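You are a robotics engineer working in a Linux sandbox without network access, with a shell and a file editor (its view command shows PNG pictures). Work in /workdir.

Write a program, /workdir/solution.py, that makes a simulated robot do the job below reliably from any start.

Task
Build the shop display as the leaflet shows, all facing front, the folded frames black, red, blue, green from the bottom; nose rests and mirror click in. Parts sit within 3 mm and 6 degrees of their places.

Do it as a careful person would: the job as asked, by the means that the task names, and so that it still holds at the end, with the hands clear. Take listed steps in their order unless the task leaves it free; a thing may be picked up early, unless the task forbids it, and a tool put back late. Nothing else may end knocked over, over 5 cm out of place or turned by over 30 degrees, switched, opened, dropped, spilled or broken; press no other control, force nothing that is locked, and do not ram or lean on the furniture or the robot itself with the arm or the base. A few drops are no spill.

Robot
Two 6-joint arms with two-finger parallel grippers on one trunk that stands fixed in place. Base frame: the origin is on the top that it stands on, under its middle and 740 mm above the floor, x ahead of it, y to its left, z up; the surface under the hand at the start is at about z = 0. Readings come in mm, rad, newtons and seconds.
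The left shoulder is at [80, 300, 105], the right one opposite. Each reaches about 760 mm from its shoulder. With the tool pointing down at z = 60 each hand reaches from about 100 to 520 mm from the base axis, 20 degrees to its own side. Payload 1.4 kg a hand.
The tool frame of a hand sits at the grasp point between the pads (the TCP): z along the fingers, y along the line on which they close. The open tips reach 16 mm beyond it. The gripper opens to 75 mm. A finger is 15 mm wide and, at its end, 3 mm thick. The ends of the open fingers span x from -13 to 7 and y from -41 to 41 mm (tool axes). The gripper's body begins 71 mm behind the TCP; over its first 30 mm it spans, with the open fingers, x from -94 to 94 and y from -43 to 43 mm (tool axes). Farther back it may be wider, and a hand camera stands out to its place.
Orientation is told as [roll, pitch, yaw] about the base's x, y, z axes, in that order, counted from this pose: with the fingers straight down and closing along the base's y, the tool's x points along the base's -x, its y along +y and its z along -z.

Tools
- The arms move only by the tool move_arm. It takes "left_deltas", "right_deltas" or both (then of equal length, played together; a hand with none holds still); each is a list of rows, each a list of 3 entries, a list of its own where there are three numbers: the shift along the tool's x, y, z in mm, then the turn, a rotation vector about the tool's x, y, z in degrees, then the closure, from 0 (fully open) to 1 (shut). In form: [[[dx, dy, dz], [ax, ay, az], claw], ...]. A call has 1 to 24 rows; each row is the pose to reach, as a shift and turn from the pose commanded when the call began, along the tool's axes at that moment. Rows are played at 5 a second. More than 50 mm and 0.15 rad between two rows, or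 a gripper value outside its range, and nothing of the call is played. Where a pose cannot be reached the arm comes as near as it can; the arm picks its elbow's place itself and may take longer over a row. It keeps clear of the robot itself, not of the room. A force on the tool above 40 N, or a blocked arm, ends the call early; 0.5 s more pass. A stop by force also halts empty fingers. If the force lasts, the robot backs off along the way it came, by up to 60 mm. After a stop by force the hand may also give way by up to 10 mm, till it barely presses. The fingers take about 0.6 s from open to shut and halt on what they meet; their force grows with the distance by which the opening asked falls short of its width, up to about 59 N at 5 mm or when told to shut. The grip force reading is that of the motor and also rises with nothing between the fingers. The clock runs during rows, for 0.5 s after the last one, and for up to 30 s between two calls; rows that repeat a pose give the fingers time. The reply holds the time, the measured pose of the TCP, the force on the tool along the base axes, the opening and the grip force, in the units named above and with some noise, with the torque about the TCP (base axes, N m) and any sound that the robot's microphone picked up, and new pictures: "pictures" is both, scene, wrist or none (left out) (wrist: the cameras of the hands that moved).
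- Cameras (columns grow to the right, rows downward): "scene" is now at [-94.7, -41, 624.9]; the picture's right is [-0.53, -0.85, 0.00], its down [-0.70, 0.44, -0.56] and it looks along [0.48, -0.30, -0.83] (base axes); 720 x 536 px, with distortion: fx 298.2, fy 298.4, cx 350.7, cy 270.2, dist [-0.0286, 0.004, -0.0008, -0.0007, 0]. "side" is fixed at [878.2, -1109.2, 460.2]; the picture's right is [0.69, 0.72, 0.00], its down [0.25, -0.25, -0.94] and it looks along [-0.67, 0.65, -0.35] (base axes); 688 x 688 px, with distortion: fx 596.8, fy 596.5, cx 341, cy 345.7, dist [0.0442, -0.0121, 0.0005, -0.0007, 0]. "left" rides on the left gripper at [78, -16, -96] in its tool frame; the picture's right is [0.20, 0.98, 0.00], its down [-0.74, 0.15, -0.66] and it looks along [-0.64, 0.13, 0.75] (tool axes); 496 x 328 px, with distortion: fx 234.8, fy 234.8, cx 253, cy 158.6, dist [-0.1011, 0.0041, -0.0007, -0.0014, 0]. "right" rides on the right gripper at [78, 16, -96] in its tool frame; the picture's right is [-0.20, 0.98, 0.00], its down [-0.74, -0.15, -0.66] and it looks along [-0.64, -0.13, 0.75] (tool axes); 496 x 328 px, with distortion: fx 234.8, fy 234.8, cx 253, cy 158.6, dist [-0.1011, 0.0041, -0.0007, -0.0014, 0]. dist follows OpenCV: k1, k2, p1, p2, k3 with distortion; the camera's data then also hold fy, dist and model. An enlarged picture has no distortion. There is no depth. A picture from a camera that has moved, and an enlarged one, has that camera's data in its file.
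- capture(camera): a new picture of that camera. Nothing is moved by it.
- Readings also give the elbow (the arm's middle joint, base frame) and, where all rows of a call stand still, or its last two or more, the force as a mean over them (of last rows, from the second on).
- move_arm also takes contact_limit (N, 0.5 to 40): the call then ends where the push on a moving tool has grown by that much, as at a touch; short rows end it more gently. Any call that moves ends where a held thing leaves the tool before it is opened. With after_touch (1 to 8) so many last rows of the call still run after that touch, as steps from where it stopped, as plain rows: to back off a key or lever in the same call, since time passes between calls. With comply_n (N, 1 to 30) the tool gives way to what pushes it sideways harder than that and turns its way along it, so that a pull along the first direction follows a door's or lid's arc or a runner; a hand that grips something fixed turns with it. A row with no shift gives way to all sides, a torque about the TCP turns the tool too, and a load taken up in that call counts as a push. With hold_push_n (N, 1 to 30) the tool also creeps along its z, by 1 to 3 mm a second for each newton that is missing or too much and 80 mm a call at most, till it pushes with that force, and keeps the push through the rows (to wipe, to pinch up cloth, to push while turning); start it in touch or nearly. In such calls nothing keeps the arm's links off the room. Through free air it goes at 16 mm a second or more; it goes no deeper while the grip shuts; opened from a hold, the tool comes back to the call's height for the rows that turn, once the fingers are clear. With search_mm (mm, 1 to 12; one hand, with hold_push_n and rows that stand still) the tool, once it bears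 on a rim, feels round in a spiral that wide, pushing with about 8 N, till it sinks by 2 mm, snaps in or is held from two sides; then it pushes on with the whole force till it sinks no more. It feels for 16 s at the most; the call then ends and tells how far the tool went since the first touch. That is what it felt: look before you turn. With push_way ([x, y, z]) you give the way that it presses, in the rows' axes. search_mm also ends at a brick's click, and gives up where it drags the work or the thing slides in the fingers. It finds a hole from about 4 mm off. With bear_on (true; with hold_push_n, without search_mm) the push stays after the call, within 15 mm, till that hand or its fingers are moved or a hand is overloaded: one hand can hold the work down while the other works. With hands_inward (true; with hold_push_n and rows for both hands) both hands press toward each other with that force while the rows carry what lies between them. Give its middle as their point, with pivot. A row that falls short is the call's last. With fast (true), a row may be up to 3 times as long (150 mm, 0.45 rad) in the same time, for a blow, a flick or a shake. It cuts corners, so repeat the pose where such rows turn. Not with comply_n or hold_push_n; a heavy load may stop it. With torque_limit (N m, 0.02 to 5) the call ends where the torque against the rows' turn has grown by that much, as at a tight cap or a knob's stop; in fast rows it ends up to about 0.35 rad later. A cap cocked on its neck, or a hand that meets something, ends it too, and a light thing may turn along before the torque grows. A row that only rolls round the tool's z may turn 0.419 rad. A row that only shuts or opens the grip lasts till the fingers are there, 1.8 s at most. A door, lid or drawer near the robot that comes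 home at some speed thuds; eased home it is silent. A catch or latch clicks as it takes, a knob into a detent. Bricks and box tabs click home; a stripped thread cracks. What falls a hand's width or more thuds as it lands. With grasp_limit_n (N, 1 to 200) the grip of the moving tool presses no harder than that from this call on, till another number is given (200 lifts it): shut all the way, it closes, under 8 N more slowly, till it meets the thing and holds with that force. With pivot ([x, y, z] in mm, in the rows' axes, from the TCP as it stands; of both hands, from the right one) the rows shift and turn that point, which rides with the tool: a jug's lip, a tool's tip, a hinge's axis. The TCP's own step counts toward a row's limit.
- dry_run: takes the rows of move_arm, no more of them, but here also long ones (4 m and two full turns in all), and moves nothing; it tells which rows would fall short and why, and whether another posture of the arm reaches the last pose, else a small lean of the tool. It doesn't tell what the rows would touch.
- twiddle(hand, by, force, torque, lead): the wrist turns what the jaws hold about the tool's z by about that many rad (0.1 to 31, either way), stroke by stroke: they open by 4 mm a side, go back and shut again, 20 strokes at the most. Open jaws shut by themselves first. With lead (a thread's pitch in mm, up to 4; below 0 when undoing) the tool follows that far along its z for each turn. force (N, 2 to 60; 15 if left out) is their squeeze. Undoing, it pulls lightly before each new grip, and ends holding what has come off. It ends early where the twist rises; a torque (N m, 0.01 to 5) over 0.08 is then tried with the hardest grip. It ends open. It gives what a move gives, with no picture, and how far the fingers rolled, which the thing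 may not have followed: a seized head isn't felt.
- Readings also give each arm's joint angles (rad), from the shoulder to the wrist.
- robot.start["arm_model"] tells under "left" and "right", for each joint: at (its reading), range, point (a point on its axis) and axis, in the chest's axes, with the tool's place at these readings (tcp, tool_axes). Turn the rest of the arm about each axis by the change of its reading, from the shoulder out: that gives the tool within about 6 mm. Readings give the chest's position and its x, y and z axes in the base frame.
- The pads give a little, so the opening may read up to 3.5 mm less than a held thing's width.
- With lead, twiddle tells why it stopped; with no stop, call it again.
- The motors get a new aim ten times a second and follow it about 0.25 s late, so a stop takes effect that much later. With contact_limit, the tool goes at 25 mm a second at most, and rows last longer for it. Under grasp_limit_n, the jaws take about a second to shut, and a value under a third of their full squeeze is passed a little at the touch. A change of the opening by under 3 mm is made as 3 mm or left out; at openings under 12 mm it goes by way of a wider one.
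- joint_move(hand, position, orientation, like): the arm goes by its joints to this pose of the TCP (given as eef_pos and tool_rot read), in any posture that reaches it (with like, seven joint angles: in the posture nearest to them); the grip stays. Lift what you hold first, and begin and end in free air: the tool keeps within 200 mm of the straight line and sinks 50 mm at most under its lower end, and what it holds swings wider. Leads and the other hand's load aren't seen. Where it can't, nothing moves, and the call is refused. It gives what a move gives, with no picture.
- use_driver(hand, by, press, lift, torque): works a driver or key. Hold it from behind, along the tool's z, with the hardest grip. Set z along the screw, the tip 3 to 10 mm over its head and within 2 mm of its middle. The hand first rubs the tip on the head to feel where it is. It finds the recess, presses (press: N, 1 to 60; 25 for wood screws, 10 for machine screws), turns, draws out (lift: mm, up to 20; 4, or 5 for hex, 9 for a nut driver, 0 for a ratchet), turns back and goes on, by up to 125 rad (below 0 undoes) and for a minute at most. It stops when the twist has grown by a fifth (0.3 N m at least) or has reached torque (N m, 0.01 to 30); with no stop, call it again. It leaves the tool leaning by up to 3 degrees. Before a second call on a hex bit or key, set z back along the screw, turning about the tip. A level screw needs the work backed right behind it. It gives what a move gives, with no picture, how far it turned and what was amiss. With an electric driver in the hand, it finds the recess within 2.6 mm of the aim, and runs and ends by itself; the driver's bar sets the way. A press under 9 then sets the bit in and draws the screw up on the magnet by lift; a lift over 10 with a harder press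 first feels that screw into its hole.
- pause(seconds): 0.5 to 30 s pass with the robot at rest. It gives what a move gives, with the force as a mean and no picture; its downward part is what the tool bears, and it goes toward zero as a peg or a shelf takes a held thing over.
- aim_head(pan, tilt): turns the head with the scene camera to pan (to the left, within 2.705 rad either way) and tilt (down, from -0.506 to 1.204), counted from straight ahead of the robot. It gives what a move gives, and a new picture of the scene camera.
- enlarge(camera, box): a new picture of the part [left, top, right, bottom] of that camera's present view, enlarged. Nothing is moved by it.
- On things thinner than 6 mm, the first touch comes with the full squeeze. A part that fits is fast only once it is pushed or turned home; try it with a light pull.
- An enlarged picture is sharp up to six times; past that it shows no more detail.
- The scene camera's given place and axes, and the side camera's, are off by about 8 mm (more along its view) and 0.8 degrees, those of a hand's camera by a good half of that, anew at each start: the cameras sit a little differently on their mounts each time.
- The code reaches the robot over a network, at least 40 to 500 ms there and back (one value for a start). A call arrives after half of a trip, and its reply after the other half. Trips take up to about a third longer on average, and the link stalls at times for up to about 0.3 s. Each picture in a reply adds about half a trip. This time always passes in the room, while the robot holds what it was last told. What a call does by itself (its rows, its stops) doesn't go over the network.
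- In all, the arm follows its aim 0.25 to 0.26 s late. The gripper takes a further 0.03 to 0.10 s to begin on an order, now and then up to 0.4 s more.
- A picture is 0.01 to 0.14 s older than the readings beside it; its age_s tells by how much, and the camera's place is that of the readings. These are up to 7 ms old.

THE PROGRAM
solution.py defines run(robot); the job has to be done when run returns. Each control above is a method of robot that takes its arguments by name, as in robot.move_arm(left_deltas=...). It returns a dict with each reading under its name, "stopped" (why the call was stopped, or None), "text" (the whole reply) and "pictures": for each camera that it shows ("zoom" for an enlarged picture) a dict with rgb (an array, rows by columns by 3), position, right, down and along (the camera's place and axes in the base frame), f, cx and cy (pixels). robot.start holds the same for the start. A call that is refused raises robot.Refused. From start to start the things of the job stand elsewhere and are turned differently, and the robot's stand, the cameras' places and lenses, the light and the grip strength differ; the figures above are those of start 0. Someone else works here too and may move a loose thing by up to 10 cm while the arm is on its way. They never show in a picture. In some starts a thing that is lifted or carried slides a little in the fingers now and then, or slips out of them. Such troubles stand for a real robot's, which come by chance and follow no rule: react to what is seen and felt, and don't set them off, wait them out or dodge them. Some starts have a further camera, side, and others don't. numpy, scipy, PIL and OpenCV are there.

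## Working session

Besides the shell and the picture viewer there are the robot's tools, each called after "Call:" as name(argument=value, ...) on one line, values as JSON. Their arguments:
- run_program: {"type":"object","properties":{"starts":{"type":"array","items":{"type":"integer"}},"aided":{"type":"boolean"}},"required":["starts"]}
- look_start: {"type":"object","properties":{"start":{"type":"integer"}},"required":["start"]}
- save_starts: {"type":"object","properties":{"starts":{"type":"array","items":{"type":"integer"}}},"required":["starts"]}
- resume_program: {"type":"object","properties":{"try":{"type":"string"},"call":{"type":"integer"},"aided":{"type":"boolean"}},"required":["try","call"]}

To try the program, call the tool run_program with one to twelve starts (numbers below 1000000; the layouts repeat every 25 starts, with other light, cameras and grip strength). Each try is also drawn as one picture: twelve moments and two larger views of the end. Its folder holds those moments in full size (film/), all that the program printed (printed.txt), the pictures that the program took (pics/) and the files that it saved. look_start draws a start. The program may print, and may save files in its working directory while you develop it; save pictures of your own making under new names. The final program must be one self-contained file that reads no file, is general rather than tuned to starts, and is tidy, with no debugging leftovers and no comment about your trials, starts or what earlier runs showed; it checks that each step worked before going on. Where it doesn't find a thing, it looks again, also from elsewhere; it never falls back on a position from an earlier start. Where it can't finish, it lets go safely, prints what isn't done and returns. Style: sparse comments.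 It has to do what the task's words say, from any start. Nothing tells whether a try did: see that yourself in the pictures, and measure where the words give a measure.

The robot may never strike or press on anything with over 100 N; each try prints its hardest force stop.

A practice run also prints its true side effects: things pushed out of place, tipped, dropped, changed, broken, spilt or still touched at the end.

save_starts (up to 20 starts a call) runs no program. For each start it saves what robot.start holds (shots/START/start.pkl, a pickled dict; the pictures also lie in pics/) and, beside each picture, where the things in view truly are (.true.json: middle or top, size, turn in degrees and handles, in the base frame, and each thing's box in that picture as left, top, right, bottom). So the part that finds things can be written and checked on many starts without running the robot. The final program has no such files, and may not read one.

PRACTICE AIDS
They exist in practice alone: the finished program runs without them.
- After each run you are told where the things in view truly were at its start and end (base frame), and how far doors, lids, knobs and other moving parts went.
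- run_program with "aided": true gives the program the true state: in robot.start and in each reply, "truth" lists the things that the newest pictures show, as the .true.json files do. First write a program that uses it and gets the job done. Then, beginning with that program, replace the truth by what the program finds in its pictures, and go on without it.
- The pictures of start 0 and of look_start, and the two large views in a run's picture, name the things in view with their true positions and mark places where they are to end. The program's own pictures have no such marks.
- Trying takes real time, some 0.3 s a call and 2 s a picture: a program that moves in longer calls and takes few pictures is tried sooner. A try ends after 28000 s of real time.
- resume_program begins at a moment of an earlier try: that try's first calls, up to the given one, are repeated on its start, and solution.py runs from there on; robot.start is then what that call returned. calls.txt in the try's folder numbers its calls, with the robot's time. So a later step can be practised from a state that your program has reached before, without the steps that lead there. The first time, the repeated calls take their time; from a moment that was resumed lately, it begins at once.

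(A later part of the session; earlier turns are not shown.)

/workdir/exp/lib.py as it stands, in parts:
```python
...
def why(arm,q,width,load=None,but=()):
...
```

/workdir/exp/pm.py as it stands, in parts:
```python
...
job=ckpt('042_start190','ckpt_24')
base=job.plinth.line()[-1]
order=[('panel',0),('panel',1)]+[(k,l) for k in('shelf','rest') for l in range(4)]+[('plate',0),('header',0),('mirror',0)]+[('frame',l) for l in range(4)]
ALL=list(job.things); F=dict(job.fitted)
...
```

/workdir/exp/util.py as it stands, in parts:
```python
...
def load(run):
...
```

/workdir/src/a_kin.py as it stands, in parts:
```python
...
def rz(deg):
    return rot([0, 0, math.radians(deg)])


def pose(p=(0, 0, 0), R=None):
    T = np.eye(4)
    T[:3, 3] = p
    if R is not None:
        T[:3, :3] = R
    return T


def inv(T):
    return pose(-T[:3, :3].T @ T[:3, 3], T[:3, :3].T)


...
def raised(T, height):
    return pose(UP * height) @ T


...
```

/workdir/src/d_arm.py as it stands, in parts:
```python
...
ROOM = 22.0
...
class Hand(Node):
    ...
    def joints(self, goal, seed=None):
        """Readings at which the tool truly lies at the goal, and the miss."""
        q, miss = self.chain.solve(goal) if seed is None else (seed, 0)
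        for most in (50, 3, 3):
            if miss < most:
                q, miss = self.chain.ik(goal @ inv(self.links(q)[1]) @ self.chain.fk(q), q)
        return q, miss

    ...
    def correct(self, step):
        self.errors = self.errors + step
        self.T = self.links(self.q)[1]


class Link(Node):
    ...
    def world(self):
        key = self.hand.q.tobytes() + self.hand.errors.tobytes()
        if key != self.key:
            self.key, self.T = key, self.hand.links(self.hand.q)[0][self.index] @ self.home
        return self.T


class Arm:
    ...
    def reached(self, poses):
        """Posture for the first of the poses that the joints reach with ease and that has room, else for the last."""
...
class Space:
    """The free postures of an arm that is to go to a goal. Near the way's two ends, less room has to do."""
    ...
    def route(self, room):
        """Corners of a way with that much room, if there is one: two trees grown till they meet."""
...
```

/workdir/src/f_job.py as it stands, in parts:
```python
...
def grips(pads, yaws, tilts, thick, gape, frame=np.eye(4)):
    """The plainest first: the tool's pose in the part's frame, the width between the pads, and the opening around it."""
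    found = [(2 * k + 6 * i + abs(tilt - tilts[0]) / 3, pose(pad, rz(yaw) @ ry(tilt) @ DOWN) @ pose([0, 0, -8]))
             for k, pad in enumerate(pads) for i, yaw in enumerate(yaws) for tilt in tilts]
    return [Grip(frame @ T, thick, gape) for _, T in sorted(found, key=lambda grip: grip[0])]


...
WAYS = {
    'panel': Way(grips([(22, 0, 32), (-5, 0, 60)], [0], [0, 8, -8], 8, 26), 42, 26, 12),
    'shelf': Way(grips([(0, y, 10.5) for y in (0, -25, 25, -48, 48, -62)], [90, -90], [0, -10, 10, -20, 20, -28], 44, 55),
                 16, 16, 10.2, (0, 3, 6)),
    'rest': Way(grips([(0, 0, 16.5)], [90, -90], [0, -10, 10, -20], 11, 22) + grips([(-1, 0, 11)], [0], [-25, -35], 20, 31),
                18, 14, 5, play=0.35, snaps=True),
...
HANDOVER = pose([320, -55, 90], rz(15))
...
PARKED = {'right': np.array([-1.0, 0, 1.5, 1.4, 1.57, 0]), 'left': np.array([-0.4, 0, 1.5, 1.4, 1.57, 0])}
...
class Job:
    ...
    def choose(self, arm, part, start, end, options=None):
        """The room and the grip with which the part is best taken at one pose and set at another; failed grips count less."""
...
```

View /workdir/runs/048_start211/film.png

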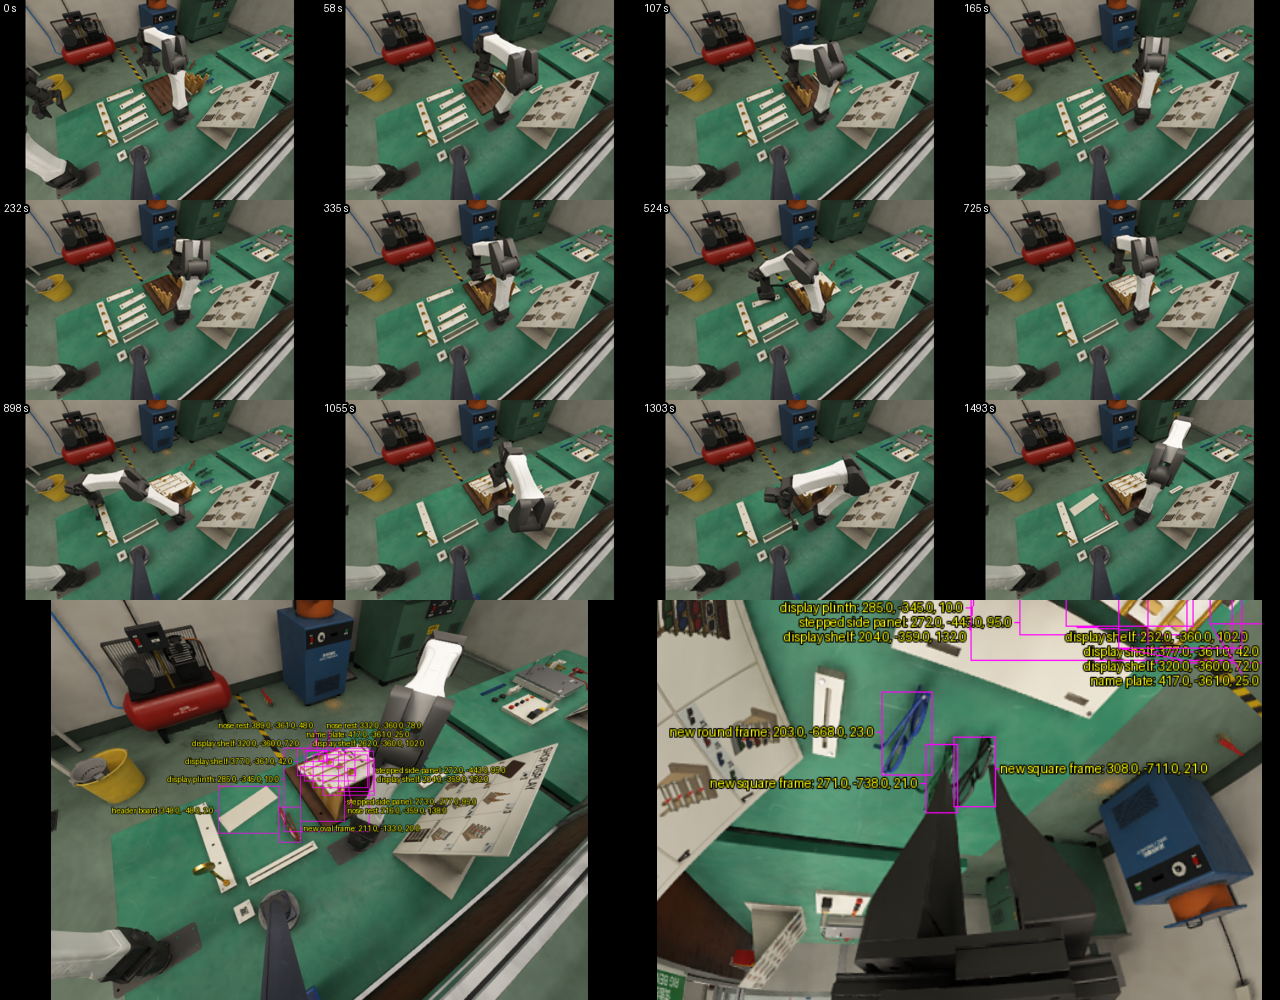

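```bash
cd /workdir && cat src/d_arm.py
```

```text
# ---------------------------------------------------------------- the arms

FRICTION = np.array([8, 20, 17, 14, 11, 11]) * 1e-3
STIFFNESS = np.array([80, 80, 80, 10, 10, 10.0])
LEVERS = np.array([380, 380, 330, 200, 180, 100.0])
OPEN = 75.0
ROOM = 22.0


class Trouble(Exception):
    """A step did not work out."""


class Hand(Node):
    """The true tool frame, from the joint readings and what has been learnt of their errors.

    The errors are, six each: the arm's footing, the joints' zeros, their give under gravity,
    the gripper's mount, and a remainder that holds for the present posture only.
    """

    COV = np.diag(np.concatenate([np.diag(spread(3, 1)), np.full(6, 0.03) ** 2, np.array([0.1, 1, 1.5, 8, 15, 0.1]) ** 2 * 1e-6,
                                  np.diag(spread(0.5, 0.2)), np.diag(spread(0.5, 0.15))]))

    def __init__(self, name, shape, chain):
        super().__init__(name, shape)
        self.chain, self.q = chain, chain.at
        self.errors = np.zeros(30)
        self.errors[12:18] = np.array([0, 0.5, 1, 10, 15, 0]) * 1e-3

    def weight(self, q):
        """Torque of gravity on each joint, in N m."""
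        T, p, axes = self.chain.frames(q)
        mass = np.array([0, 1.2, 1, 0.4, 0.4, 0.7])[:, None]
        centres = np.array([p[0], (p[1] + p[2]) / 2, (p[2] + p[3]) / 2, p[4], p[5], apply(T, [-44, 0, -90])])
        moment = np.cumsum((mass * centres)[::-1], 0)[::-1] - np.cumsum(mass[::-1], 0)[::-1] * p
        return (np.cross(moment, [0, 0, -9.81e-3]) * axes).sum(1)

    def bent(self, q):
        return q + self.errors[6:12] + self.errors[12:18] * self.weight(q)

    def footing(self):
        foot = self.chain.point[0]
        return pose(foot + self.errors[:3], rot(self.errors[3:6])) @ pose(-foot)

    def links(self, q):
        """True motion of the links, and the true tool frame, at these readings."""
        links = self.footing() @ self.chain.links(self.bent(q))
        return links, moved(links[5] @ self.chain.tool, self.errors[18:24] + self.errors[24:])

    def joints(self, goal, seed=None):
        """Readings at which the tool truly lies at the goal, and the miss."""
        q, miss = self.chain.solve(goal) if seed is None else (seed, 0)
        for most in (50, 3, 3):
            if miss < most:
                q, miss = self.chain.ik(goal @ inv(self.links(q)[1]) @ self.chain.fk(q), q)
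        return q, miss

    def sensitivity(self):
        J = self.chain.jacobian(self.bent(self.q))[1]
        foot = np.eye(6)
        foot[:3, 3:] = np.cross(np.eye(3), self.T[:3, 3] - self.chain.point[0]).T
        local = np.kron(np.eye(2), self.T[:3, :3].T)
        return np.hstack([local @ foot, local @ J, local @ J * self.weight(self.q), np.eye(6), np.eye(6)])

    def correct(self, step):
        self.errors = self.errors + step
        self.T = self.links(self.q)[1]


class Link(Node):
    def __init__(self, shape, hand, index):
        super().__init__('link', shape)
        self.hand, self.index, self.key = hand, index, None
        self.home = inv(hand.chain.links(REFERENCE)[index])

    def world(self):
        key = self.hand.q.tobytes() + self.hand.errors.tobytes()
        if key != self.key:
            self.key, self.T = key, self.hand.links(self.hand.q)[0][self.index] @ self.home
        return self.T


class Arm:
    """Plans and plays the motion of one arm. Postures are given as the joint readings to be reached."""

    def __init__(self, rig, side):
        start = rig.robot.start
        self.rig, self.side, self.belief = rig, side, rig.belief
        self.chain = Chain(start['arm_model'][side], np.array(start['chest position']))
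        self.hand = Hand(side + ' hand', hand_shape(1 if side == 'right' else -1), self.chain)
        self.fingers = [Node('finger', finger_shape(s), parent=self.hand) for s in (1, -1)]
        self.links = [Link(shape, self.hand, k) for k, shape in enumerate(link_shapes(self.chain.point[0] * [1, 1, 0]))]
        self.camera = Node(side, T=inv(self.pose_read(start)) @ camera_pose(start['pictures'][side]), parent=self.hand)
        self.belief.reset(self.hand, Hand.COV)
        self.belief.reset(self.camera, spread(4.5, 0.5))
        self.aim, self.sag = None, np.zeros(6)
        self.drag = np.tile(FRICTION, (2, 1))
        self.width, self.load, self.hold = OPEN, None, None
        self.read(start)

    @property
    def q(self):
        return self.hand.q

    def pose_read(self, reply):
        turn = Rotation.from_euler('xyz', reply[self.side + '_tool_rot']).as_matrix()
        return pose(reply[self.side + '_eef_pos'], turn @ DOWN)

    def read(self, reply):
        q = np.array(reply[self.side + '_joint angles'])[MOVING]
        T, J = self.chain.jacobian(q)
        weight = np.repeat([1 / 0.12, 1 / 8e-4], 3)
        J = J * weight[:, None]
        q = q + np.linalg.solve(J.T @ J + np.eye(6) / 6e-4 ** 2, J.T @ (gap(T, self.pose_read(reply)) * weight))
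        keep = np.r_[np.ones(24), np.full(6, math.exp(-np.abs(q - self.q).max() / 0.4))]
        self.belief.fade(self.hand, keep, Hand.COV)
        self.hand.q = q
        self.hand.correct((keep - 1) * self.hand.errors)
        self.opening = reply[self.side + '_opening']
        self.force = np.array(reply[self.side + '_wrist_force'])  # dev
        for finger, s in zip(self.fingers, (1, -1)):
            finger.T = pose([0, s * self.opening / 2, 0])

    def holds(self):
        return bool(self.load) and self.opening > 0.35 * self.hold.thick

    def bodies(self):
        return self.links + [self.hand] + self.fingers

    def outline(self, q, width, load=None):
        """Shapes and poses of the moving links, the hand and its load (shape, pose in the hand) in a posture."""
        links, T = self.hand.links(q)
        parts = [(link.shape, links[link.index] @ link.home) for link in self.links[1:]] + [(self.hand.shape, T)]
        parts += [(finger.shape, T @ pose([0, s * width / 2, 0])) for finger, s in zip(self.fingers, (1, -1))]
        return parts + ([(load[0], T @ load[1])] if load else [])

    # ------------------------------------------------------------ playing rows

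    def sync(self):
        """Makes the commanded posture known; this disturbs that of the other arm a little."""
        aim = np.clip(self.q + self.sag, self.chain.low + 0.005, self.chain.high - 0.005)
        T = self.chain.fk(aim)
        self.rig.call('joint_move', hand=self.side, position=T[:3, 3].tolist(), like=np.insert(aim, 2, 0).tolist(),
                      orientation=Rotation.from_matrix(T[:3, :3] @ DOWN).as_euler('xyz').tolist())
        self.aim, self.rig.synced = aim, self

    def play(self, aims, stride=1, **options):
        """Commands the postures, one a row."""
        if self.aim is None:
            self.sync()
        rows, last = [], self.aim
        for aim in np.clip(aims, self.chain.low + 0.002, self.chain.high - 0.002):
            step = gap(self.chain.fk(last), self.chain.fk(aim))
            n = int(max(np.linalg.norm(step[:3]) / 46, np.linalg.norm(step[3:]) / 0.14, np.abs(aim - last).max() / 0.2) / stride) + 1
            rows += list(np.linspace(last, aim, n + 1)[1:])
            last = aim
        for part in np.array_split(rows, -(-len(rows) // 24)):
            steps = [step_of(self.chain.fk(self.aim), self.chain.fk(aim)) for aim in part]
            deltas = [[d[:3].tolist(), np.degrees(d[3:]).tolist(), 1 - self.width / OPEN] for d in steps]
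            reply = self.rig.call('move_arm', **{self.side + '_deltas': deltas}, **options)
            self.aim = None if reply['stopped'] else part[-1]
            if reply['stopped']:
                raise Trouble(f"the {self.side} arm was stopped: {reply['stopped']}")
        if min(map(self.slack, rows)) < 2:
            self.aim = None

    def friction(self, q):
        """How far each joint's command must run ahead of it; the shoulder's grows with its load."""
        return FRICTION + np.eye(6)[1] * 1.25e-3 * (abs(self.hand.weight(q)[1]) - 9)

    def lead(self, sign):
        """The like, as last felt here, for joints that turn with these signs."""
        return sign * np.where(sign > 0, *self.drag)

    def follow(self, path):
        """Runs through the postures, each joint commanded ahead by its friction, and ends at ease."""
        lead = np.tanh(np.diff(path, axis=0, prepend=[self.q]) / 4e-4) * [self.friction(q) for q in path]
        self.play(np.vstack([path + lead, path[-1] + lead[-1], path[-1]]) + self.sag)
        self.drag = np.tile(self.friction(self.q), (2, 1))
        if (np.abs(path[-1] - self.q) > self.drag[0] + 0.02).any():
            self.aim = None

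    def slide(self, goal, step=3):
        """Goes along a line to the goal; joints that hardly have to turn stay where friction holds them."""
        path = self.straight(goal, step)
        sign = np.sign(path[-1] - self.q) * (np.abs(path[-1] - self.q) > 3e-3)
        self.play(np.where(sign, path + [path[-1]] * 2, self.q) + self.lead(sign) + self.sag)

    def trim(self, goal, way, points, tolerance, dipping=False):
        """Draws a few joints back and brings them up again, till the tool's points lie as they would at the goal.

        Before a dip, it matters little where the shoulder stands. Tells whether the joints were free to turn.
        """
        sag = self.sag
        for attempt in range(9):
            J = self.chain.jacobian(self.hand.bent(self.q))[1]
            moves = np.array([np.c_[np.eye(3), np.cross(np.eye(3), p).T] for p in points @ goal[:3, :3].T])
            middle = moves.mean(0)
            weights = np.vstack([middle, *((moves - middle) * [[1], [1], [0.4]] / len(moves) ** 0.5), 14 * np.eye(3, 6, 3)])
            if dipping:
                along = unit(weights @ J[:, 1])
                weights -= 0.87 * np.outer(along, along @ weights)
            miss, A = weights @ gap(self.hand.T, goal), weights @ J
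            if np.linalg.norm(miss) < tolerance * (1 + 0.08 * attempt):
                break
            plans = []
            for chosen in itertools.product((0, 1), repeat=6):
                if 0 < sum(chosen) < 4:
                    B = A * chosen
                    step = np.linalg.solve(B.T @ B + 100 * np.eye(6), B.T @ miss)
                    plans.append((np.sum((miss - B @ step) ** 2) + np.sum((1e-3 * B) ** 2), step, np.array(chosen)))
            _, step, chosen = min(plans, key=lambda plan: plan[0])
            inward = way @ middle @ J / np.linalg.norm(middle @ J, axis=0)
            sign, q = np.sign(np.where(np.abs(inward) > 0.3, inward, step)) * chosen, self.q + step
            back, ahead = q - sign * 5e-3 + 1.3 * self.lead(-sign), q + self.lead(sign)
            self.play(np.array([back] * 3 + [ahead - sign * 4e-3] + [ahead] * 4) + self.sag)
            self.drag += 0.4 * np.clip(sign * (q - self.q), -0.01, 0.01) * [sign > 0, sign < 0]
            self.sag = np.clip(self.sag + 0.6 * np.clip(q - self.q, -0.004, 0.004) * (1 - chosen), -0.02, 0.02)
            if (self.drag - self.friction(q)).max() > 0.02:
                self.drag, self.sag = np.tile(self.friction(q), (2, 1)), sag
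                return False
        return True

    def dip(self, angle):
        """Lowers or lifts the arm by its shoulder alone, which strays least; it pushes a few newtons at the most."""
        sign = np.eye(6)[1] * np.sign(angle)
        goal, extra = self.q + sign * abs(angle), 0
        for _ in range(3):
            ramp = np.linspace(0, 1, 4)[[0, 1, 2, 3, 3, 3], None]
            self.play(self.q + sign * ((goal - self.q) @ sign * ramp + extra) + self.lead(sign) + self.sag)
            if (goal - self.q) @ sign < 3e-3:
                break
            extra += 5e-3

    def give(self, q, point, force=-UP, twist=0):
        """How far each joint yields when the arm exerts a force (N) on a point, and a twist (N mm) about the upright."""
        T, J = self.chain.jacobian(q)
        return J.T @ np.r_[force, np.cross(point - T[:3, 3], force) + twist * UP] / 1000 / STIFFNESS

    def strength(self, q, point):
        """The hardest push that can be commanded before the robot would take the hand to be too near its own arm."""
        give = self.give(q, point)
        return next((force for force in range(0, 44, 2) if self.slack(q + give * (force + 2)) < -1), 44)

    def push(self, force, point):
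        """Bears down on a point for a moment."""
        effort = np.interp(range(1, 25), [0, 11, 12, 23], [0, 1, 1, 0]) * min(force, self.strength(self.q, point))
        with contextlib.suppress(Trouble):
            self.play(self.q + self.sag + np.outer(effort, self.give(self.q, point)))

    def tug(self, goal, force, twist):
        """Pulls at a pose, so briefly that a thing which breaks loose does not slide far."""
        q, give = self.straight(goal, 50)[-1], self.give(self.q, goal[:3, 3], force, twist)
        self.play(q + self.sag + np.outer([0.25, 0.45, 0.55, 1, 0.4, 0.1, 0, 0], give), stride=2.8, fast=True)

    def settle(self, q, size=2.0, n=6):
        """Rocks the joints into the middle of their friction, and learns how far they sag."""
        swing = self.friction(q) * [1, 1, -1, 1, 1, 1]
        aims = [q + swing * a * (-1) ** k for k, a in enumerate(np.linspace(size, 0.9, n)) for _ in range(2)]
        self.play(np.array(aims + [q] * 2) + self.sag)
        self.sag = np.clip(self.sag + 0.6 * (q - self.q), -0.02, 0.02)

    def straight(self, goal, step):
        """Postures along the straight line to a pose."""
        d, q, path = gap(self.hand.T, goal), self.q, []
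        n = int(max(np.linalg.norm(d[:3]), 200 * np.linalg.norm(d[3:])) / step) + 1
        for k in range(1, n + 1):
            q, miss = self.hand.joints(nudge(self.hand.T, d * k / n), q)
            if miss > 6:
                raise Trouble(f'the {self.side} arm cannot follow a line')
            path.append(q)
        return path

    def grip(self, width, force=None):
        self.width = min(max(width, 0), OPEN)
        self.play([self.q + self.sag] * (7 if force else 3), **({'grasp_limit_n': force} if force else {}))

    # ------------------------------------------------------------ planning

    def reached(self, poses):
        """Posture for the first of the poses that the joints reach with ease and that has room, else for the last."""
        obstacles, rated = self.rig.obstacles(self), []
        for k, T in enumerate(poses):
            q, miss = self.hand.joints(T)
            if T is poses[-1] or miss < 0.5 and self.chain.margin(q) > 0.03 and self.slack(q) > 8:
                rated.append((min(self.room(q, obstacles), 6) - 0.7 * k, q))
        return max(rated, key=lambda posture: posture[0])[1]

    def slack(self, q):
        """How much nearer to its own upper arm the robot would let the hand's camera, body and fingertips come."""
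        links = self.chain.links(q)
        T = inv(links[1] @ self.links[1].home) @ links[5] @ self.chain.tool
        p = apply(T, [self.camera.T[:3, 3] + [10, 0, -14], [0, 0, -72], [0, 0, 10]])
        p -= np.r_[self.chain.point[0][:2], 0] + [20, 0, 105]
        p[:, 2] -= np.clip(p[:, 2], 0, 264)
        return (np.linalg.norm(p, axis=1) - [58, 78, 80]).min()

    def room(self, q, obstacles):
        load = self.load and (self.load.shape, self.load.T)
        outline = self.outline(q, max(self.opening, self.width), load)
        return min(1.6 * distance(outline[:2], obstacles, ROOM + 3), distance(outline[2:], obstacles, ROOM + 18), 2 * self.slack(q))

    def travel(self, goal):
        """Goes to a posture, slowly where there is little room; a load is carried on a short, low way."""
        space = Space(self, goal)
        way = next(filter(None, (space.route(ROOM * share) for share in (1, 0.6, 0.36))), None)
        if not way:
            raise Trouble(f'no clear way for the {self.side} arm')
        if self.load:
            way = space.tightened(way)
        path = []
        for k, (a, b) in enumerate(zip(way, way[1:])):
            length, done = span(a, b), 0
            first, last = space.pace(way, k), space.pace(way, k + 1)
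            while done < length:
                room = self.room(a + (b - a) * done / length, space.obstacles)
                done += min(6 + 1.2 * max(room, 0), first + 8 + 0.8 * done, last + 0.55 * (length - done))
                path.append(a + (b - a) * min(done / length, 1))
        if path:
            self.aim = self.aim if self.rig.synced is self else None
            self.follow(path)


def span(a, b):
    """Roughly how far an arm moves between two postures."""
    return np.linalg.norm((a - b) * LEVERS)


class Space:
    """The free postures of an arm that is to go to a goal. Near the way's two ends, less room has to do."""

    def __init__(self, arm, goal):
        self.arm, self.obstacles = arm, arm.rig.obstacles(arm)
        self.ends = [(q, arm.room(q, self.obstacles)) for q in (arm.q, goal)]
        if self.ends[1][1] < 0:
            raise Trouble(f'no room for the {arm.side} arm where it is to go')

    def reach(self, a, b, room):
        """The farthest posture toward b that is come to freely."""
        done, length = 0, span(a, b)
        while done < length:
            q = a + (b - a) * done / length
            spare = self.arm.room(q, self.obstacles) - min([room] + [there - 0.7 + 0.06 * span(q, end) for end, there in self.ends])
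            if spare < 0:
                return a + (b - a) * max(done - 20, 0) / length
            done += 7 + spare
        return b

    def free(self, a, b, room):
        return self.reach(a, b, room) is b

    def route(self, room):
        """Corners of a way with that much room, if there is one: two trees grown till they meet."""
        chain, rng = self.arm.chain, np.random.default_rng(0)
        trees, low, high = [[[q]] for q, _ in self.ends], chain.low + 0.03, chain.high - 0.03
        for k in range(260):
            home, away = trees[k % 2], trees[1 - k % 2]
            q = root = home[0][0]
            if 0 < k < 13:
                T = chain.fk(root)
                back, up, ahead = ((0, 40, 0), (50, 0, 0), (0, 90, 0), (40, 40, 60), (0, 160, 0), (60, 0, 130))[(k - 1) // 2]
                q = np.clip(chain.ik(nudge(T, np.r_[[ahead, 0, up] - back * T[:3, 2], 0, 0, 0]), root)[0], low, high)
            elif k:
                q = root + (away[0][0] - root) * rng.uniform(0, 1) ** 2
                q = np.clip(q + rng.uniform(0.2, 1.3) * rng.normal([0, -0.2, 0, 0.15, 0, 0], [0.25, 0.3, 0.35, 0.3, 0.2, 0.2]), low, high)
            branch = min(home, key=lambda branch: span(branch[-1], q))
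            q = self.reach(branch[-1], q, room)
            if k and span(q, branch[-1]) < 5:
                continue
            home.append(branch + [q])
            other = min(away, key=lambda branch: span(branch[-1], q))
            if self.free(other[-1], q, room):
                return self.pruned((home[-1] + other[::-1])[::-1 if k % 2 else 1], room)
        return None

    def pruned(self, way, room):
        kept = [0]
        while kept[-1] < len(way) - 1:
            later = range(len(way) - 1, kept[-1] + 1, -1)
            kept.append(next((j for j in later if self.free(way[kept[-1]], way[j], room)), kept[-1] + 1))
        return [way[j] for j in kept]

    def tightened(self, way):
        """The way drawn taut like a string, with ample room."""
        for halved in (False, True, True):
            if halved:
                way = way[:1] + [q for a, b in zip(way, way[1:]) for q in ([(a + b) / 2, b] if span(a, b) > 120 else [b])]
            for k in list(range(1, len(way) - 1)) * 4:
                a, b = way[k - 1], way[k + 1]
                pull = a + (b - a) * span(a, way[k]) / (span(a, way[k]) + span(way[k], b)) - way[k]
                for q in (way[k] + share * pull for share in (1, 0.5, 0.2) if span(share * pull, 0) > 6):
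                    if self.free(q, a, ROOM + 4) and self.free(q, b, ROOM + 4):
                        way[k] = q
                        break
        return way

    @staticmethod
    def pace(way, k):
        """Length of a row at a corner: short where the way bends sharply, and at its ends."""
        if not 0 < k < len(way) - 1:
            return 6
        before, after = ((way[j + 1] - way[j]) * LEVERS / max(span(way[j + 1], way[j]), 1e-6) for j in (k - 1, k))
        return 8 / max(np.linalg.norm(after - before), 0.2)
```

```bash
cd /workdir && cat exp/lib.py exp/pm.py && cat src/e_rig.py
```

```text
from util import *
import glob as _g
for _f in sorted(_g.glob('/workdir/src/[a-z]_*.py')): exec(compile(open(_f).read(),_f,'exec'))
_s=open('/workdir/exp/vis.py').read(); exec(_s[_s.index('def rectify'):])
class Still:
    class Refused(Exception): pass
    def __init__(s,k): s.start=pickle.load(open(f'/workdir/shots/{k}/start.pkl','rb'))
class Rep:
    def __init__(s,L): s.start=dict(L[0]['r'],pictures={p['kind']:p for p in pics(L[:1])})
def at(rig,L,n):
    r=[e['r'] for e in L if e['n']<=n and 'right_eef_pos' in e['r']][-1]
    for a in rig.arms: a.read(r)
def why(arm,q,width,load=None,but=()):
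    rig=arm.rig; names=['upper','fore','wrist','hand','f1','f2','load']
    B=[b for b in rig.bodies() if b not in but and b not in arm.links and arm.hand not in b.line()]
    O=[(b.name,b.placed()) for b in B]+[('pole',(POLE,np.eye(4))),('behind',(BEHIND,np.eye(4)))]
    out=[]
    for n,p in zip(names,arm.outline(q,width,load)):
        d0=distance([p],[],30); out.append((d0,n,'bench'))
        out+=[(d,n,m) for m,o in O for d in [distance([p],[o],30)] if d<d0]
    return 'm%.2f(J%d) '%(arm.chain.margin(q),1+np.minimum(q-arm.chain.low,arm.chain.high-q).argmin())+' '.join('%s-%s:%.1f'%(n,m,d) for d,n,m in sorted(out)[:4] if d<22)
_s=open('/workdir/exp/dev.py').read(); LOG={}
exec(_s[_s.index('class Logged'):_s.index('import json')]); exec(_s[_s.index('class Saver'):_s.index('def run(')])
def ckpt(run,name='end'):
    return Loader(open(glob.glob(f'/workdir/runs/{run}*/{name}*.pkl')[0],'rb')).load()[0]

_logs={}
def logof(run):
    d=glob.glob(f'/workdir/runs/{run}*')[0]
    if d not in _logs: _logs.clear(); _logs[d]=load(d+'/log.pkl')
    return d,_logs[d]
def state(run,n):
    """rig, views, shown as they were before the look that ended with call n"""
    d,L=logof(run)
    rig,views,shown=Loader(open(f'{d}/state_{n:04d}.pkl','rb')).load()
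    for v in views:
        v.rgb=pics([e for e in L if e['n']==v.n and e['r']['pictures']])[0]['rgb']; v.smooth=cv2.GaussianBlur(v.rgb.astype(np.float32),(0,0),0.8)
    return rig,views,shown
def states(run): return sorted(int(f[-8:-4]) for f in glob.glob(logof(run)[0]+'/state_*.pkl'))
def drawn(fit,views,h=480):
    ims=[]
    for v in views:
        im=v.rgb.copy()
        for m in fit.marks:
            if m.view is v:
                for p,g in zip(v.project(apply(m.body.world(),m.local()))[0],getattr(m,'good',[1]*len(m.edge))):
                    cv2.circle(im,tuple(np.round(p*16).astype(int).tolist()),12,(0,255,255) if g else (255,0,255),-1,cv2.LINE_AA,4)
        ims.append(cv2.resize(im,(int(im.shape[1]*h/im.shape[0]),h),interpolation=cv2.INTER_CUBIC))
    return np.hstack(ims)
def told(fit): return ' '.join('%s:%d,%d/%d'%(b.name[:6],100*fit.firmness(b),100*fit.share(b),fit.laid(b)) for b in fit.support if fit.laid(b)>10)
Belief.doubt=lambda s,*a: 0
from lib import *
import sys,time
Job.say=lambda *a: None
job=ckpt('042_start190','ckpt_24')
base=job.plinth.line()[-1]
order=[('panel',0),('panel',1)]+[(k,l) for k in('shelf','rest') for l in range(4)]+[('plate',0),('header',0),('mirror',0)]+[('frame',l) for l in range(4)]
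ALL=list(job.things); F=dict(job.fitted)
for (k,l),p in F.items(): p.T=SEATS[k][l].copy()
def merits(P,which=None):
    base.T=pose([P[0],P[1],0],rz(P[2])); out=[]
    for i,(k,l) in enumerate(order):
        if which and (k,l) not in which: continue
        later=[F[o] for o in order[i+1:]]
        job.things[:]=[t for t in ALL if t not in later]; job.rated.clear()
        part=F[k,l]; seat=job.seat(k,l).world()
        arm=job.left if k in('header','mirror') else job.right
        start={'shelf':[pose([235,-55,0]),pose([235,-55,0],rz(40))],'header':[HANDOVER],'frame':[pose([215,-96,0],rz(90))],
               'rest':[s.world() for p,s in job.origins.items() if p.name=='rest']}.get(k) or [job.origins[part].world()]
        m=0
        for s in start:
            if m<6.9: m=max(m,job.choose(arm,part,s,seat)[0])
        out.append(m)
    return out
if __name__=='__main__':
    print('                  '+' '.join('%3s'%(k[:2]+str(l)) for k,l in order))
    for yaw in map(int,sys.argv[1:]):
        for x in (265,285,305,325):
            for y in (-350,-335,-320,-305):
                print('%4d %4d %4d    '%(x,y,yaw),' '.join('  .' if m>6.5 else '%3.1f'%m for m in merits((x,y,yaw))),flush=True)


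# ---------------------------------------------------------------- seeing the bench

BENCH_AREA = np.array([[70, -830], [490, 230]])
POLE = Shape([rod([0, 0, 0], [0, 0, 60], 48, UNKNOWN, 8), rod([0, 0, 60], [-130, 0, 520], 25, UNKNOWN, 8)])
BEHIND = Shape([prism([(90, 0), (-70, 270), (-250, 0)], 1, -1000, -430, UNKNOWN)])


def pixel_grid(low, high, step):
    return np.stack(np.meshgrid(np.arange(low[0], high[0], step), np.arange(low[1], high[1], step)), -1)


def balanced(view):
    """The picture, scaled so that the bench has its usual colour."""
    rgb = view.smooth[::3, ::3].reshape(-1, 3)
    green = rgb[(rgb[:, 1] > 1.3 * rgb[:, 0]) & (rgb[:, 1] > rgb[:, 2])]
    return view.smooth * (BENCH.top / np.median(green, axis=0) if len(green) else 1)


def frame_colour(view, frame, bodies):
    """Name of the colour that the view shows on the frame."""
    uv = view.project(apply(frame.world(), frame.shape.corners))[0]
    low, high = np.clip([uv.min(0), uv.max(0) + 1], 0, view.size).astype(int)
    grid = pixel_grid(low, high, max(int((high - low).max()) // 160, 1))
    own = trace(bodies, view.camera.world()[:3, 3], view.rays(grid.reshape(-1, 2)))[1] == bodies.index(frame)
    core = cv2.erode(own.reshape(grid.shape[:2]).astype(np.uint8), np.ones((3, 3))) > 0
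    if core.sum() < 20:
        return None
    r, g, b = np.log(balanced(view)[grid[core][:, 1], grid[core][:, 0]] + 4).T
    red, blue = np.median(r - g), np.median(b - g)
    return 'red' if red > 0.25 else 'blue' if blue > 0.15 else 'black' if red + blue > -1.05 else 'green'


class Finder:
    """Proposes places on the bench for groups of bodies, by how their colours match some views."""

    CELL = 90
    SHIFTS = pixel_grid((-45, -45), (45, 45), 4.5).reshape(-1, 2)

    def __init__(self, views, known):
        self.views, self.maps, self.tones, self.bare = views, {}, {}, {}
        known = [Node(body.name, body.shape.hull, body.world()) for body in known]
        for view in views:
            self.tones[view] = tone(balanced(view)).astype(np.float32)
            grid = pixel_grid((0, 0), view.size, 4)
            bare = trace(known, view.camera.world()[:3, 3], view.rays(grid.reshape(-1, 2)))[1].reshape(grid.shape[:2]) < 0
            bare = cv2.erode(cv2.resize(bare.astype(np.float32), tuple((view.size - 2).tolist())), np.ones((3, 3)))
            self.bare[view] = np.pad(bare, 1)

    def likeness(self, view, colour):
        key = view, *np.round(tone(colour) * 5)
        if key not in self.maps:
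            d = self.tones[view] - tone(colour).astype(np.float32)
            level = d.mean(-1)
            self.maps[key] = np.exp(-((d - level[..., None]) ** 2).sum(-1) / 0.04 - level ** 2 / 0.3) * self.bare[view]
        return self.maps[key]

    def strokes(self, view):
        """Where the view shows thin dark things."""
        if view not in self.maps:
            green = self.tones[view][..., 1]
            size = int(8 * view.f[0] / view.camera.world()[2, 3]) | 1
            depth = cv2.morphologyEx(green, cv2.MORPH_BLACKHAT, cv2.getStructuringElement(cv2.MORPH_ELLIPSE, (size, size)))
            self.maps[view] = cv2.GaussianBlur(np.clip(depth / 0.2 - 0.3, 0, 1.6), (0, 0), size / 10) * self.bare[view]
        return self.maps[view]

    def scores(self, view, points, colours, thin):
        """For every shift of the points, how much more they fall on their colours than on the bench."""
        uv = view.project(points + np.eye(3, k=-1)[:, None])[0].astype(np.float32)
        uv = uv[0] + np.tensordot(self.SHIFTS.astype(np.float32), uv[1:] - uv[0], 1)
        if thin:
            return view.read(uv, self.strokes(view)).mean(1)
        total, keys = -view.read(uv, self.likeness(view, BENCH.top)).sum(1), np.round(tone(colours) * 5) @ [1, 100, 10000]
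        for key, i in zip(*np.unique(keys, return_index=True)):
            total += view.read(uv[:, keys == key], self.likeness(view, colours[i])).sum(1)
        return total / len(points)

    def exposure(self, view, points):
        """How well the view shows these points."""
        clear = view.read(view.project(points[None])[0], self.bare[view])[0] * view.inside(points)
        return clear.mean() + 0.2 * view.inside(points, 25).mean()

    def best(self, bodies, centre, yaw):
        """Best score and pose of the bodies' common root within one cell, at one turn."""
        root = bodies[0].line()[-1]
        root.T = pose(centre, rz(yaw))
        corners = np.vstack([apply(body.world(), body.shape.corners) for body in bodies])
        view = max(self.views, key=lambda view: self.exposure(view, corners))
        uv, z = view.project(corners)
        if z.min() < 30 or not view.inside(corners).any():
            return 0, root.T, view
        pitch, eye = np.ptp(uv, axis=0).prod() ** 0.5 / 36, view.camera.world()[:3, 3]
        grid = pixel_grid(uv.min(0) - 3 * pitch, uv.max(0) + 3 * pitch, pitch)
        rays = view.rays(grid.reshape(-1, 2))
        depth, which, colour = trace(bodies, eye, rays)[:3]
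        own = (which >= 0).reshape(grid.shape[:2]).astype(np.uint8)
        halo = cv2.dilate(own, np.ones((5, 5))) > own
        on, off = (k[np.linspace(0, len(k) - 1, 80).astype(int)] for k in map(np.flatnonzero, (own, halo)))
        points, thin = eye + rays * depth[:, None], bodies[0].name in FRAME_COLOURS
        scores = self.scores(view, points[on], colour[on], thin)
        scores -= self.scores(view, points[off], np.tile(np.median(colour[on], 0), (80, 1)), thin)
        return scores.max(), pose(centre + np.r_[self.SHIFTS[scores.argmax()], 0], rz(yaw)), view

    def guesses(self, bodies, turn):
        """Distinct (score, pose, view), best first, with the root turned by up to so many degrees either way."""
        size = max(body.shape.radius for body in bodies)
        cells = pixel_grid(*(BENCH_AREA + self.CELL / 2), self.CELL).reshape(-1, 2) @ np.eye(2, 3)
        rough, fine = (np.outer(np.arange(0, turn, step), [1, -1]).ravel()[1:] for step in (22, min(400 / size, 6)))
        cells = sorted(cells, key=lambda c: -max(self.best(bodies, c, yaw)[0] for yaw in rough))[:8]
        guesses = []
        for guess in sorted((self.best(bodies, c, yaw) for c in cells for yaw in fine), key=lambda g: -g[0]):
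            if all(np.linalg.norm(gap(guess[1], g[1]) * [1, 1, 1, 0, 0, 40]) > 22 for g in guesses):
                guesses.append(guess)
        return guesses


class Rig:
    """The robot, and what it believes about the things on the bench."""

    def __init__(self, robot):
        self.robot, self.belief, self.things, self.heard, self.synced = robot, Belief(), [], '', None
        self.right, self.left = self.arms = Arm(self, 'right'), Arm(self, 'left')
        pictures = robot.start['pictures']
        self.head = Node('scene', T=camera_pose(pictures['scene']))
        self.belief.reset(self.head, spread([8, 8, 14], 0.9))
        self.wide = {camera: View(pictures[camera.name], camera) for camera in (self.head, self.right.camera, self.left.camera)}
        for arm in self.arms:
            self.learn([self.wide[arm.camera]], arm.fingers)

    def call(self, name, **arguments):
        reply = getattr(self.robot, name)(**arguments)
        self.heard += str(reply.get('heard', ''))
        if 'right_eef_pos' in reply:
            for arm in self.arms:
                arm.read(reply)
        return reply

    def bodies(self):
        return self.things + self.right.bodies() + self.left.bodies()

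    def obstacles(self, arm, but=()):
        bodies = [b for b in self.bodies() if b not in but and b not in arm.links and arm.hand not in b.line()]
        return [body.placed() for body in bodies] + [(POLE, np.eye(4)), (BEHIND, np.eye(4))]

    def picture(self, camera, points=None, most=6.0):
        """A view from the camera, enlarged as far as the points allow."""
        wide = self.wide[camera]
        if points is not None:
            uv, z = wide.project(np.array(points))
            uv = np.clip(uv[z > 15], 0, wide.size)
            if len(uv):
                half = wide.size / 2 * np.clip((np.ptp(uv, axis=0) / wide.size).max() + 0.04, 1 / most, 1)
                centre = np.clip((uv.min(0) + uv.max(0)) / 2, half, wide.size - half)
                box = np.r_[centre - half, centre + half].astype(int).tolist()
                return View(self.call('enlarge', camera=camera.name, box=box)['pictures']['zoom'], camera)
        return View(self.call('capture', camera=camera.name)['pictures'][camera.name], camera)

    def survey(self):
        """Overlapping views of the whole bench from the head."""
        (x0, y0), (x1, y1) = BENCH_AREA
        bands = np.linspace(y0, y1 - 520, 3)
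        return [self.picture(self.head, [(x, y + dy, 0) for x in (x0, x1) for dy in (0, 520)]) for y in bands]

    def match(self, views, shown, focus=None):
        """Fit of the shown bodies to the views; it moves them till it is accepted or undone."""
        bodies = self.bodies()
        fit = self.belief.fit(views, bodies + [body for body in shown if body not in bodies], shown)
        fit.search(shown)
        if focus in shown and fit.refine([body for body in shown if body is not focus], 8):
            fit.search([focus])
        fit.refine(shown, 8)
        fit.refine(shown, 4)
        return fit

    def look(self, arm, focus):
        """Learns from the hand's and the head's view of a thing and its surroundings; returns the fit."""
        points = apply(focus.world(), focus.shape.hull.corners)
        middle, size = points.mean(0), np.ptp(points, axis=0).max()
        self.call('pause', seconds=0.5)
        views = [self.picture(self.head, np.vstack([points, middle + 55 * np.vstack([np.eye(3), -np.eye(3)])]))]
        if arm:
            views.append(self.picture(arm.camera))
            if size < 150:
                views.append(self.picture(arm.camera, points, 2.5))
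        return self.learn(views, [thing for thing in self.things if np.linalg.norm(thing.world()[:3, 3] - middle) < 330], focus)

    def learn(self, views, shown, focus=None):
        """Accepts the fit of those bodies that the views bear out."""
        fit = first = self.match(views, shown, focus)
        doubtful = [body for body in shown if fit.laid(body) > 10 and fit.firmness(body) < 0.35]
        if doubtful:
            fit.undo()
            fit = self.match(views, [body for body in shown if body not in doubtful], focus)
            fit.support.update({body: first.support[body] for body in doubtful})
        if fit.share() > 0.5:
            self.belief.accept(fit)
        else:
            fit.undo()
            fit.support = {}
        self.latest = fit
        return fit

    def plausible(self, fit, upset):
        """Whether the bodies of a tentative fit are borne out, are mostly in sight, and have room where they stand."""
        bodies, view = fit.shown, fit.views[0]
        thin = bodies[0].name in FRAME_COLOURS
        in_sight = sum(len(marks.edge) for marks in fit.marks) / max(sum(len(Marks(view, body, bodies, 7).edge) for body in bodies), 40)
        lifted = [(body.shape, raised(body.world(), 15 if upset else 3)) for body in bodies]
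        clear = all(distance(lifted, [thing.placed()], 1) > (-6 if thing.name in FRAME_COLOURS else 0) for thing in self.things)
        twins = [thing for thing in self.things if thing.name == bodies[0].name]
        clear &= all(np.linalg.norm(gap(twin.world(), bodies[0].world())[:2]) > 25 for twin in twins)
        borne_out = fit.share() > (0.52 if thin else 0.6 if upset else 0.7) and in_sight > (0.6 if thin or upset else 0.3)
        borne_out &= not thin or fit.share() * fit.laid(bodies[0]) > 40
        return borne_out and clear and (not thin or frame_colour(view, bodies[0], fit.bodies) == bodies[0].name)

    def find(self, bodies, views, upset):
        """Searches the views for bodies that ride on one root; tells whether it has put them where they are.

        Things that may be upset are sought at any turn, and also propped up on others.
        """
        root, matches, thin = bodies[0].line()[-1], [], bodies[0].name in FRAME_COLOURS
        stance = spread([8, 8, 9], [5, 5, 4]) if upset else spread([5, 5, 0.2], [0.15, 0.15, 4])
        for score, T, view in Finder(views, self.bodies()).guesses(bodies, 180 if upset else 35)[:6 if thin or upset else 3]:
            if score < (0.06 if thin else 0.15) or any(match[0] > 1.1 for match in matches):
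                break
            root.T = T
            if thin or upset:
                view = self.picture(view.camera, np.vstack([apply(body.world(), body.shape.hull.corners * 1.2) for body in bodies]), 4)
            self.belief.reset(root, stance)
            fit = self.match([view], bodies)
            if self.plausible(fit, upset):
                matches.append((min(fit.share(), fit.firmness(bodies[0])) + score / 2 + 0.3 * thin, T, view))
            fit.undo()
        if matches:
            _, root.T, view = max(matches, key=lambda match: match[0])
            rough = self.match([view], bodies)
            found = [node.T for node in rough.free]
            rough.undo()
            self.belief.loosen(root, spread([60, 60, 0], [0, 0, 20]))
            fit = self.belief.fit([view], rough.bodies, bodies)
            for node, T in zip(fit.free, found):
                node.T = T
            fit.refine(bodies, 4)
            self.belief.accept(fit)
        return bool(matches)
```

```bash
cd /workdir && ls runs/048_start211 && cat runs/048_start211/pics/744_left.json && sed -n 660,700p runs/048_start211/calls.txt | tr '\n' ';'
```

```text
calls.txt
film
film.png
pics
printed.txt
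solution.py
{"position": [238.5, 156.1, 121.1], "right": [0.9025, 0.3527, -0.247], "down": [0.1146, 0.356, 0.9275], "along": [0.4151, -0.8653, 0.2809], "f": 234.8, "cx": 253.0, "cy": 158.6, "fy": 234.8, "dist": [-0.1011, 0.0041, -0.0007, -0.0014, 0], "model": "radial", "age_s": 0.036}660 1332.0 s capture;661 1335.7 s move_arm;662 1338.0 s move_arm;663 1339.2 s pause;664 1339.4 s enlarge;665 1339.8 s capture;666 1343.5 s move_arm;667 1345.8 s move_arm;668 1348.0 s move_arm;669 1351.4 s move_arm;670 1352.7 s pause;671 1352.9 s enlarge;672 1353.2 s capture;673 1358.9 s move_arm;674 1362.4 s move_arm;675 1364.0 s move_arm;676 1365.0 s joint_move;677 1370.5 s move_arm;678 1374.2 s move_arm;679 1375.4 s pause;680 1375.6 s enlarge;681 1375.9 s capture;682 1379.6 s move_arm;683 1382.0 s move_arm;684 1383.2 s pause;685 1383.4 s enlarge;686 1383.7 s capture;687 1387.3 s move_arm;688 1389.7 s move_arm;689 1392.0 s move_arm;690 1394.3 s move_arm;691 1396.6 s move_arm;692 1398.8 s move_arm;693 1400.1 s move_arm;694 1401.6 s move_arm;695 1404.5 s move_arm;696 1405.7 s joint_move;697 1409.9 s move_arm;698 1413.9 s move_arm;699 1421.5 s pause;700 1428.2 s pause;
```

View /workdir/runs/048_start211/pics/744_left.png

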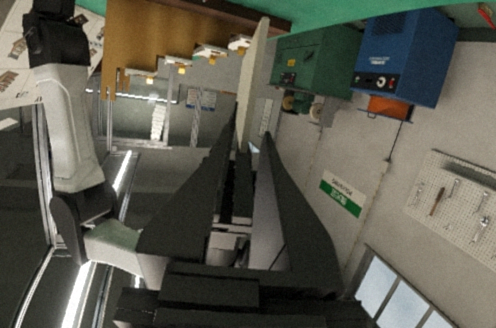

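```bash
cd /workdir/exp && cat > hr.py <<'EOF'
from pm import *
L,Rr=job.left,job.right
def setup(P,staged=None,gi=None):
    base.T=pose([P[0],P[1],0],rz(P[2]))
    i=order.index(('header',0)); later=[F[o] for o in order[i+1:] if o!=('mirror',0)]
    job.things[:]=[t for t in ALL if t not in later]; job.rated.clear()
    m=F['mirror',0]; m.parent,m.T=job.origins[m].parent,job.origins[m].T
    if staged:
        r=F['frame',1]; r.parent,r.T=None,pose([staged[0],staged[1],0],rz(90)); job.things.append(r)
    h=F['header',0]; h.parent,h.T=None,HANDOVER; L.load=None
    Rr.hand.q=PARKED['right'].copy(); Rr.hand.correct(0)
    seat=job.seat('header',0)
    merit,grip=job.choose(L,h,HANDOVER,seat.world())
    if gi is not None: grip=WAYS['header'].grips[gi]
    if not grip: return None
    L.hand.q=L.hand.joints(HANDOVER@grip.T)[0]; L.hand.correct(0)
    h.parent,h.T=L.hand,inv(grip.T); L.load,L.hold=h,grip; L.opening=4; L.width=0
    goal=L.reached([raised(seat.world(),22+more)@grip.T for more in (12,8,5)])
    return merit,[g is grip for g in WAYS['header'].grips].index(True),goal
if __name__=='__main__':
  for P in [(285,-345,-1),(283,-345,-1),(287,-345,-1),(285,-348,0),(282,-348,0),(280,-350,0),(276,-339,4),(300,-343,1)]:
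    r=setup(P,(211,-133))
    if not r: print(P,'no grip'); continue
    merit,gi,goal=r; t=time.time()
    try: sp=Space(L,goal)
    except Trouble as e: print(P,e); continue
    ways=[sp.route(ROOM*s) for s in (1,.6,.36)]
    print(P,'%.1f'%merit,gi,[round(e[1],1) for e in sp.ends],[w and len(w) for w in ways],why(L,goal,4,(L.load.shape,L.load.T)),'%.1fs'%(time.time()-t),flush=True)
EOF
python hr.py
```

```text
(285, -345, -1) 7.0 0 [40.0, np.float64(4.9)] [4, 4, 4] m0.58(J3) load-right hand:4.9 load-panel:8.0 load-panel:8.0 2.8s
(283, -345, -1) 7.0 0 [40.0, np.float64(5.6)] [4, 4, 4] m0.58(J3) load-right hand:5.6 load-panel:8.0 load-panel:8.0 hand-link:21.7 3.0s
(287, -345, -1) 7.0 0 [40.0, np.float64(5.1)] [4, 4, 4] m0.58(J3) load-right hand:5.1 load-panel:8.0 load-panel:8.0 2.6s
(285, -348, 0) 7.0 0 [40.0, np.float64(4.7)] [3, 2, 3] m0.55(J3) load-right hand:4.7 load-panel:8.0 load-panel:8.0 hand-link:19.2 0.2s
(282, -348, 0) 7.0 0 [40.0, np.float64(5.6)] [4, 4, 4] m0.55(J3) load-right hand:5.6 load-panel:8.0 load-panel:8.0 hand-link:19.1 3.0s
(280, -350, 0) 7.0 0 [40.0, np.float64(5.4)] [4, 4, 4] m0.54(J3) load-right hand:5.4 load-panel:8.0 load-panel:8.0 hand-link:18.2 3.1s
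(276, -339, 4) 7.0 0 [40.0, np.float64(5.5)] [None, None, None] m0.58(J3) load-right hand:5.5 load-panel:8.0 load-panel:8.0 hand-link:12.1 4.2s
(300, -343, 1) 7.0 0 [40.0, np.float64(4.4)] [2, 2, 2] m0.55(J3) load-right hand:4.4 load-panel:8.0 load-panel:8.0 0.2s
```

```bash
cd /workdir/exp && cat > hr2.py <<'EOF'
from hr import *
print(Rr.chain.low,Rr.chain.high)
rng=np.random.default_rng(1)
Ps=[]
while len(Ps)<24:
    x,y,a=rng.uniform(272,325),rng.uniform(-355,-320),rng.uniform(-5,8)
    if max(315,622-x)<4*a-y<x+64: Ps.append((x,y,a))
for park in eval(sys.argv[1]):
    PARKED['right']=np.array(park,float); out=[]; t=time.time()
    Rr.hand.q=PARKED['right'].copy(); Rr.hand.correct(0)
    for P in Ps:
        r=setup(P,(211,-133))
        if not r: out.append('G'); continue
        merit,gi,goal=r
        try: sp=Space(L,goal)
        except Trouble as e: out.append('R'); continue
        k=next((k for k,s in enumerate((1,.6,.36)) for w in [sp.route(ROOM*s)] if w),None)
        out.append('%d/%s'%(sp.ends[1][1],'X' if k is None else k))
    print(park,Rr.hand.T[:3,3].round(),' '.join(out),'%.0fs'%(time.time()-t),flush=True)
EOF
(python hr2.py "[[-1,0,1.5,1.4,1.57,0],[-1.25,0,1.5,1.4,1.57,0]]" & python hr2.py "[[-1,0,1.85,1.4,1.57,0],[-1.25,0,1.75,1.4,1.57,0],[-1.45,0,1.75,1.4,1.57,0]]"; wait)
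```

```text
[-2.   -1.3   0.55 -1.    0.65 -2.06] [2.   2.   2.55 1.54 2.5  2.06]
[-1, 0, 1.85, 1.4, 1.57, 0] [ 180. -482.  122.] R R R 4/0 R 0/0 R 11/0 7/0 R R 6/0 R 0/0 6/0 R 0/0 0/0 R 6/0 R R R 2/0 3s
[-1.25, 0, 1.75, 1.4, 1.57, 0] [ 139. -528.  143.] 12/0 12/0 12/0 12/0 12/0 12/0 12/0 12/0 12/0 12/0 12/0 12/0 12/0 12/0 12/0 12/0 12/0 12/0 12/0 12/0 12/0 12/0 12/0 12/0 4s
[-2.   -1.3   0.55 -1.    0.65 -2.06] [2.   2.   2.55 1.54 2.5  2.06]
[-1, 0, 1.5, 1.4, 1.57, 0] [ 220. -542.  205.] 12/0 10/0 4/X 12/0 12/0 4/0 11/0 11/0 4/0 12/0 12/0 12/0 12/0 4/0 6/0 12/0 11/0 5/0 4/0 5/0 4/0 12/0 12/0 5/0 10s
[-1.45, 0, 1.75, 1.4, 1.57, 0] [  93. -539.  143.] 12/0 12/0 12/0 12/0 12/0 12/0 12/0 12/0 12/0 12/0 12/0 12/0 12/0 12/0 12/0 12/0 12/0 12/0 12/0 12/0 12/0 12/0 12/0 12/0 4s
[-1.25, 0, 1.5, 1.4, 1.57, 0] [ 155. -574.  205.] 12/0 12/0 12/0 12/0 12/0 12/0 12/0 12/0 12/0 12/0 12/0 12/0 12/0 12/0 12/0 12/0 12/0 12/0 12/0 12/0 12/0 12/0 12/0 12/0 4s
```

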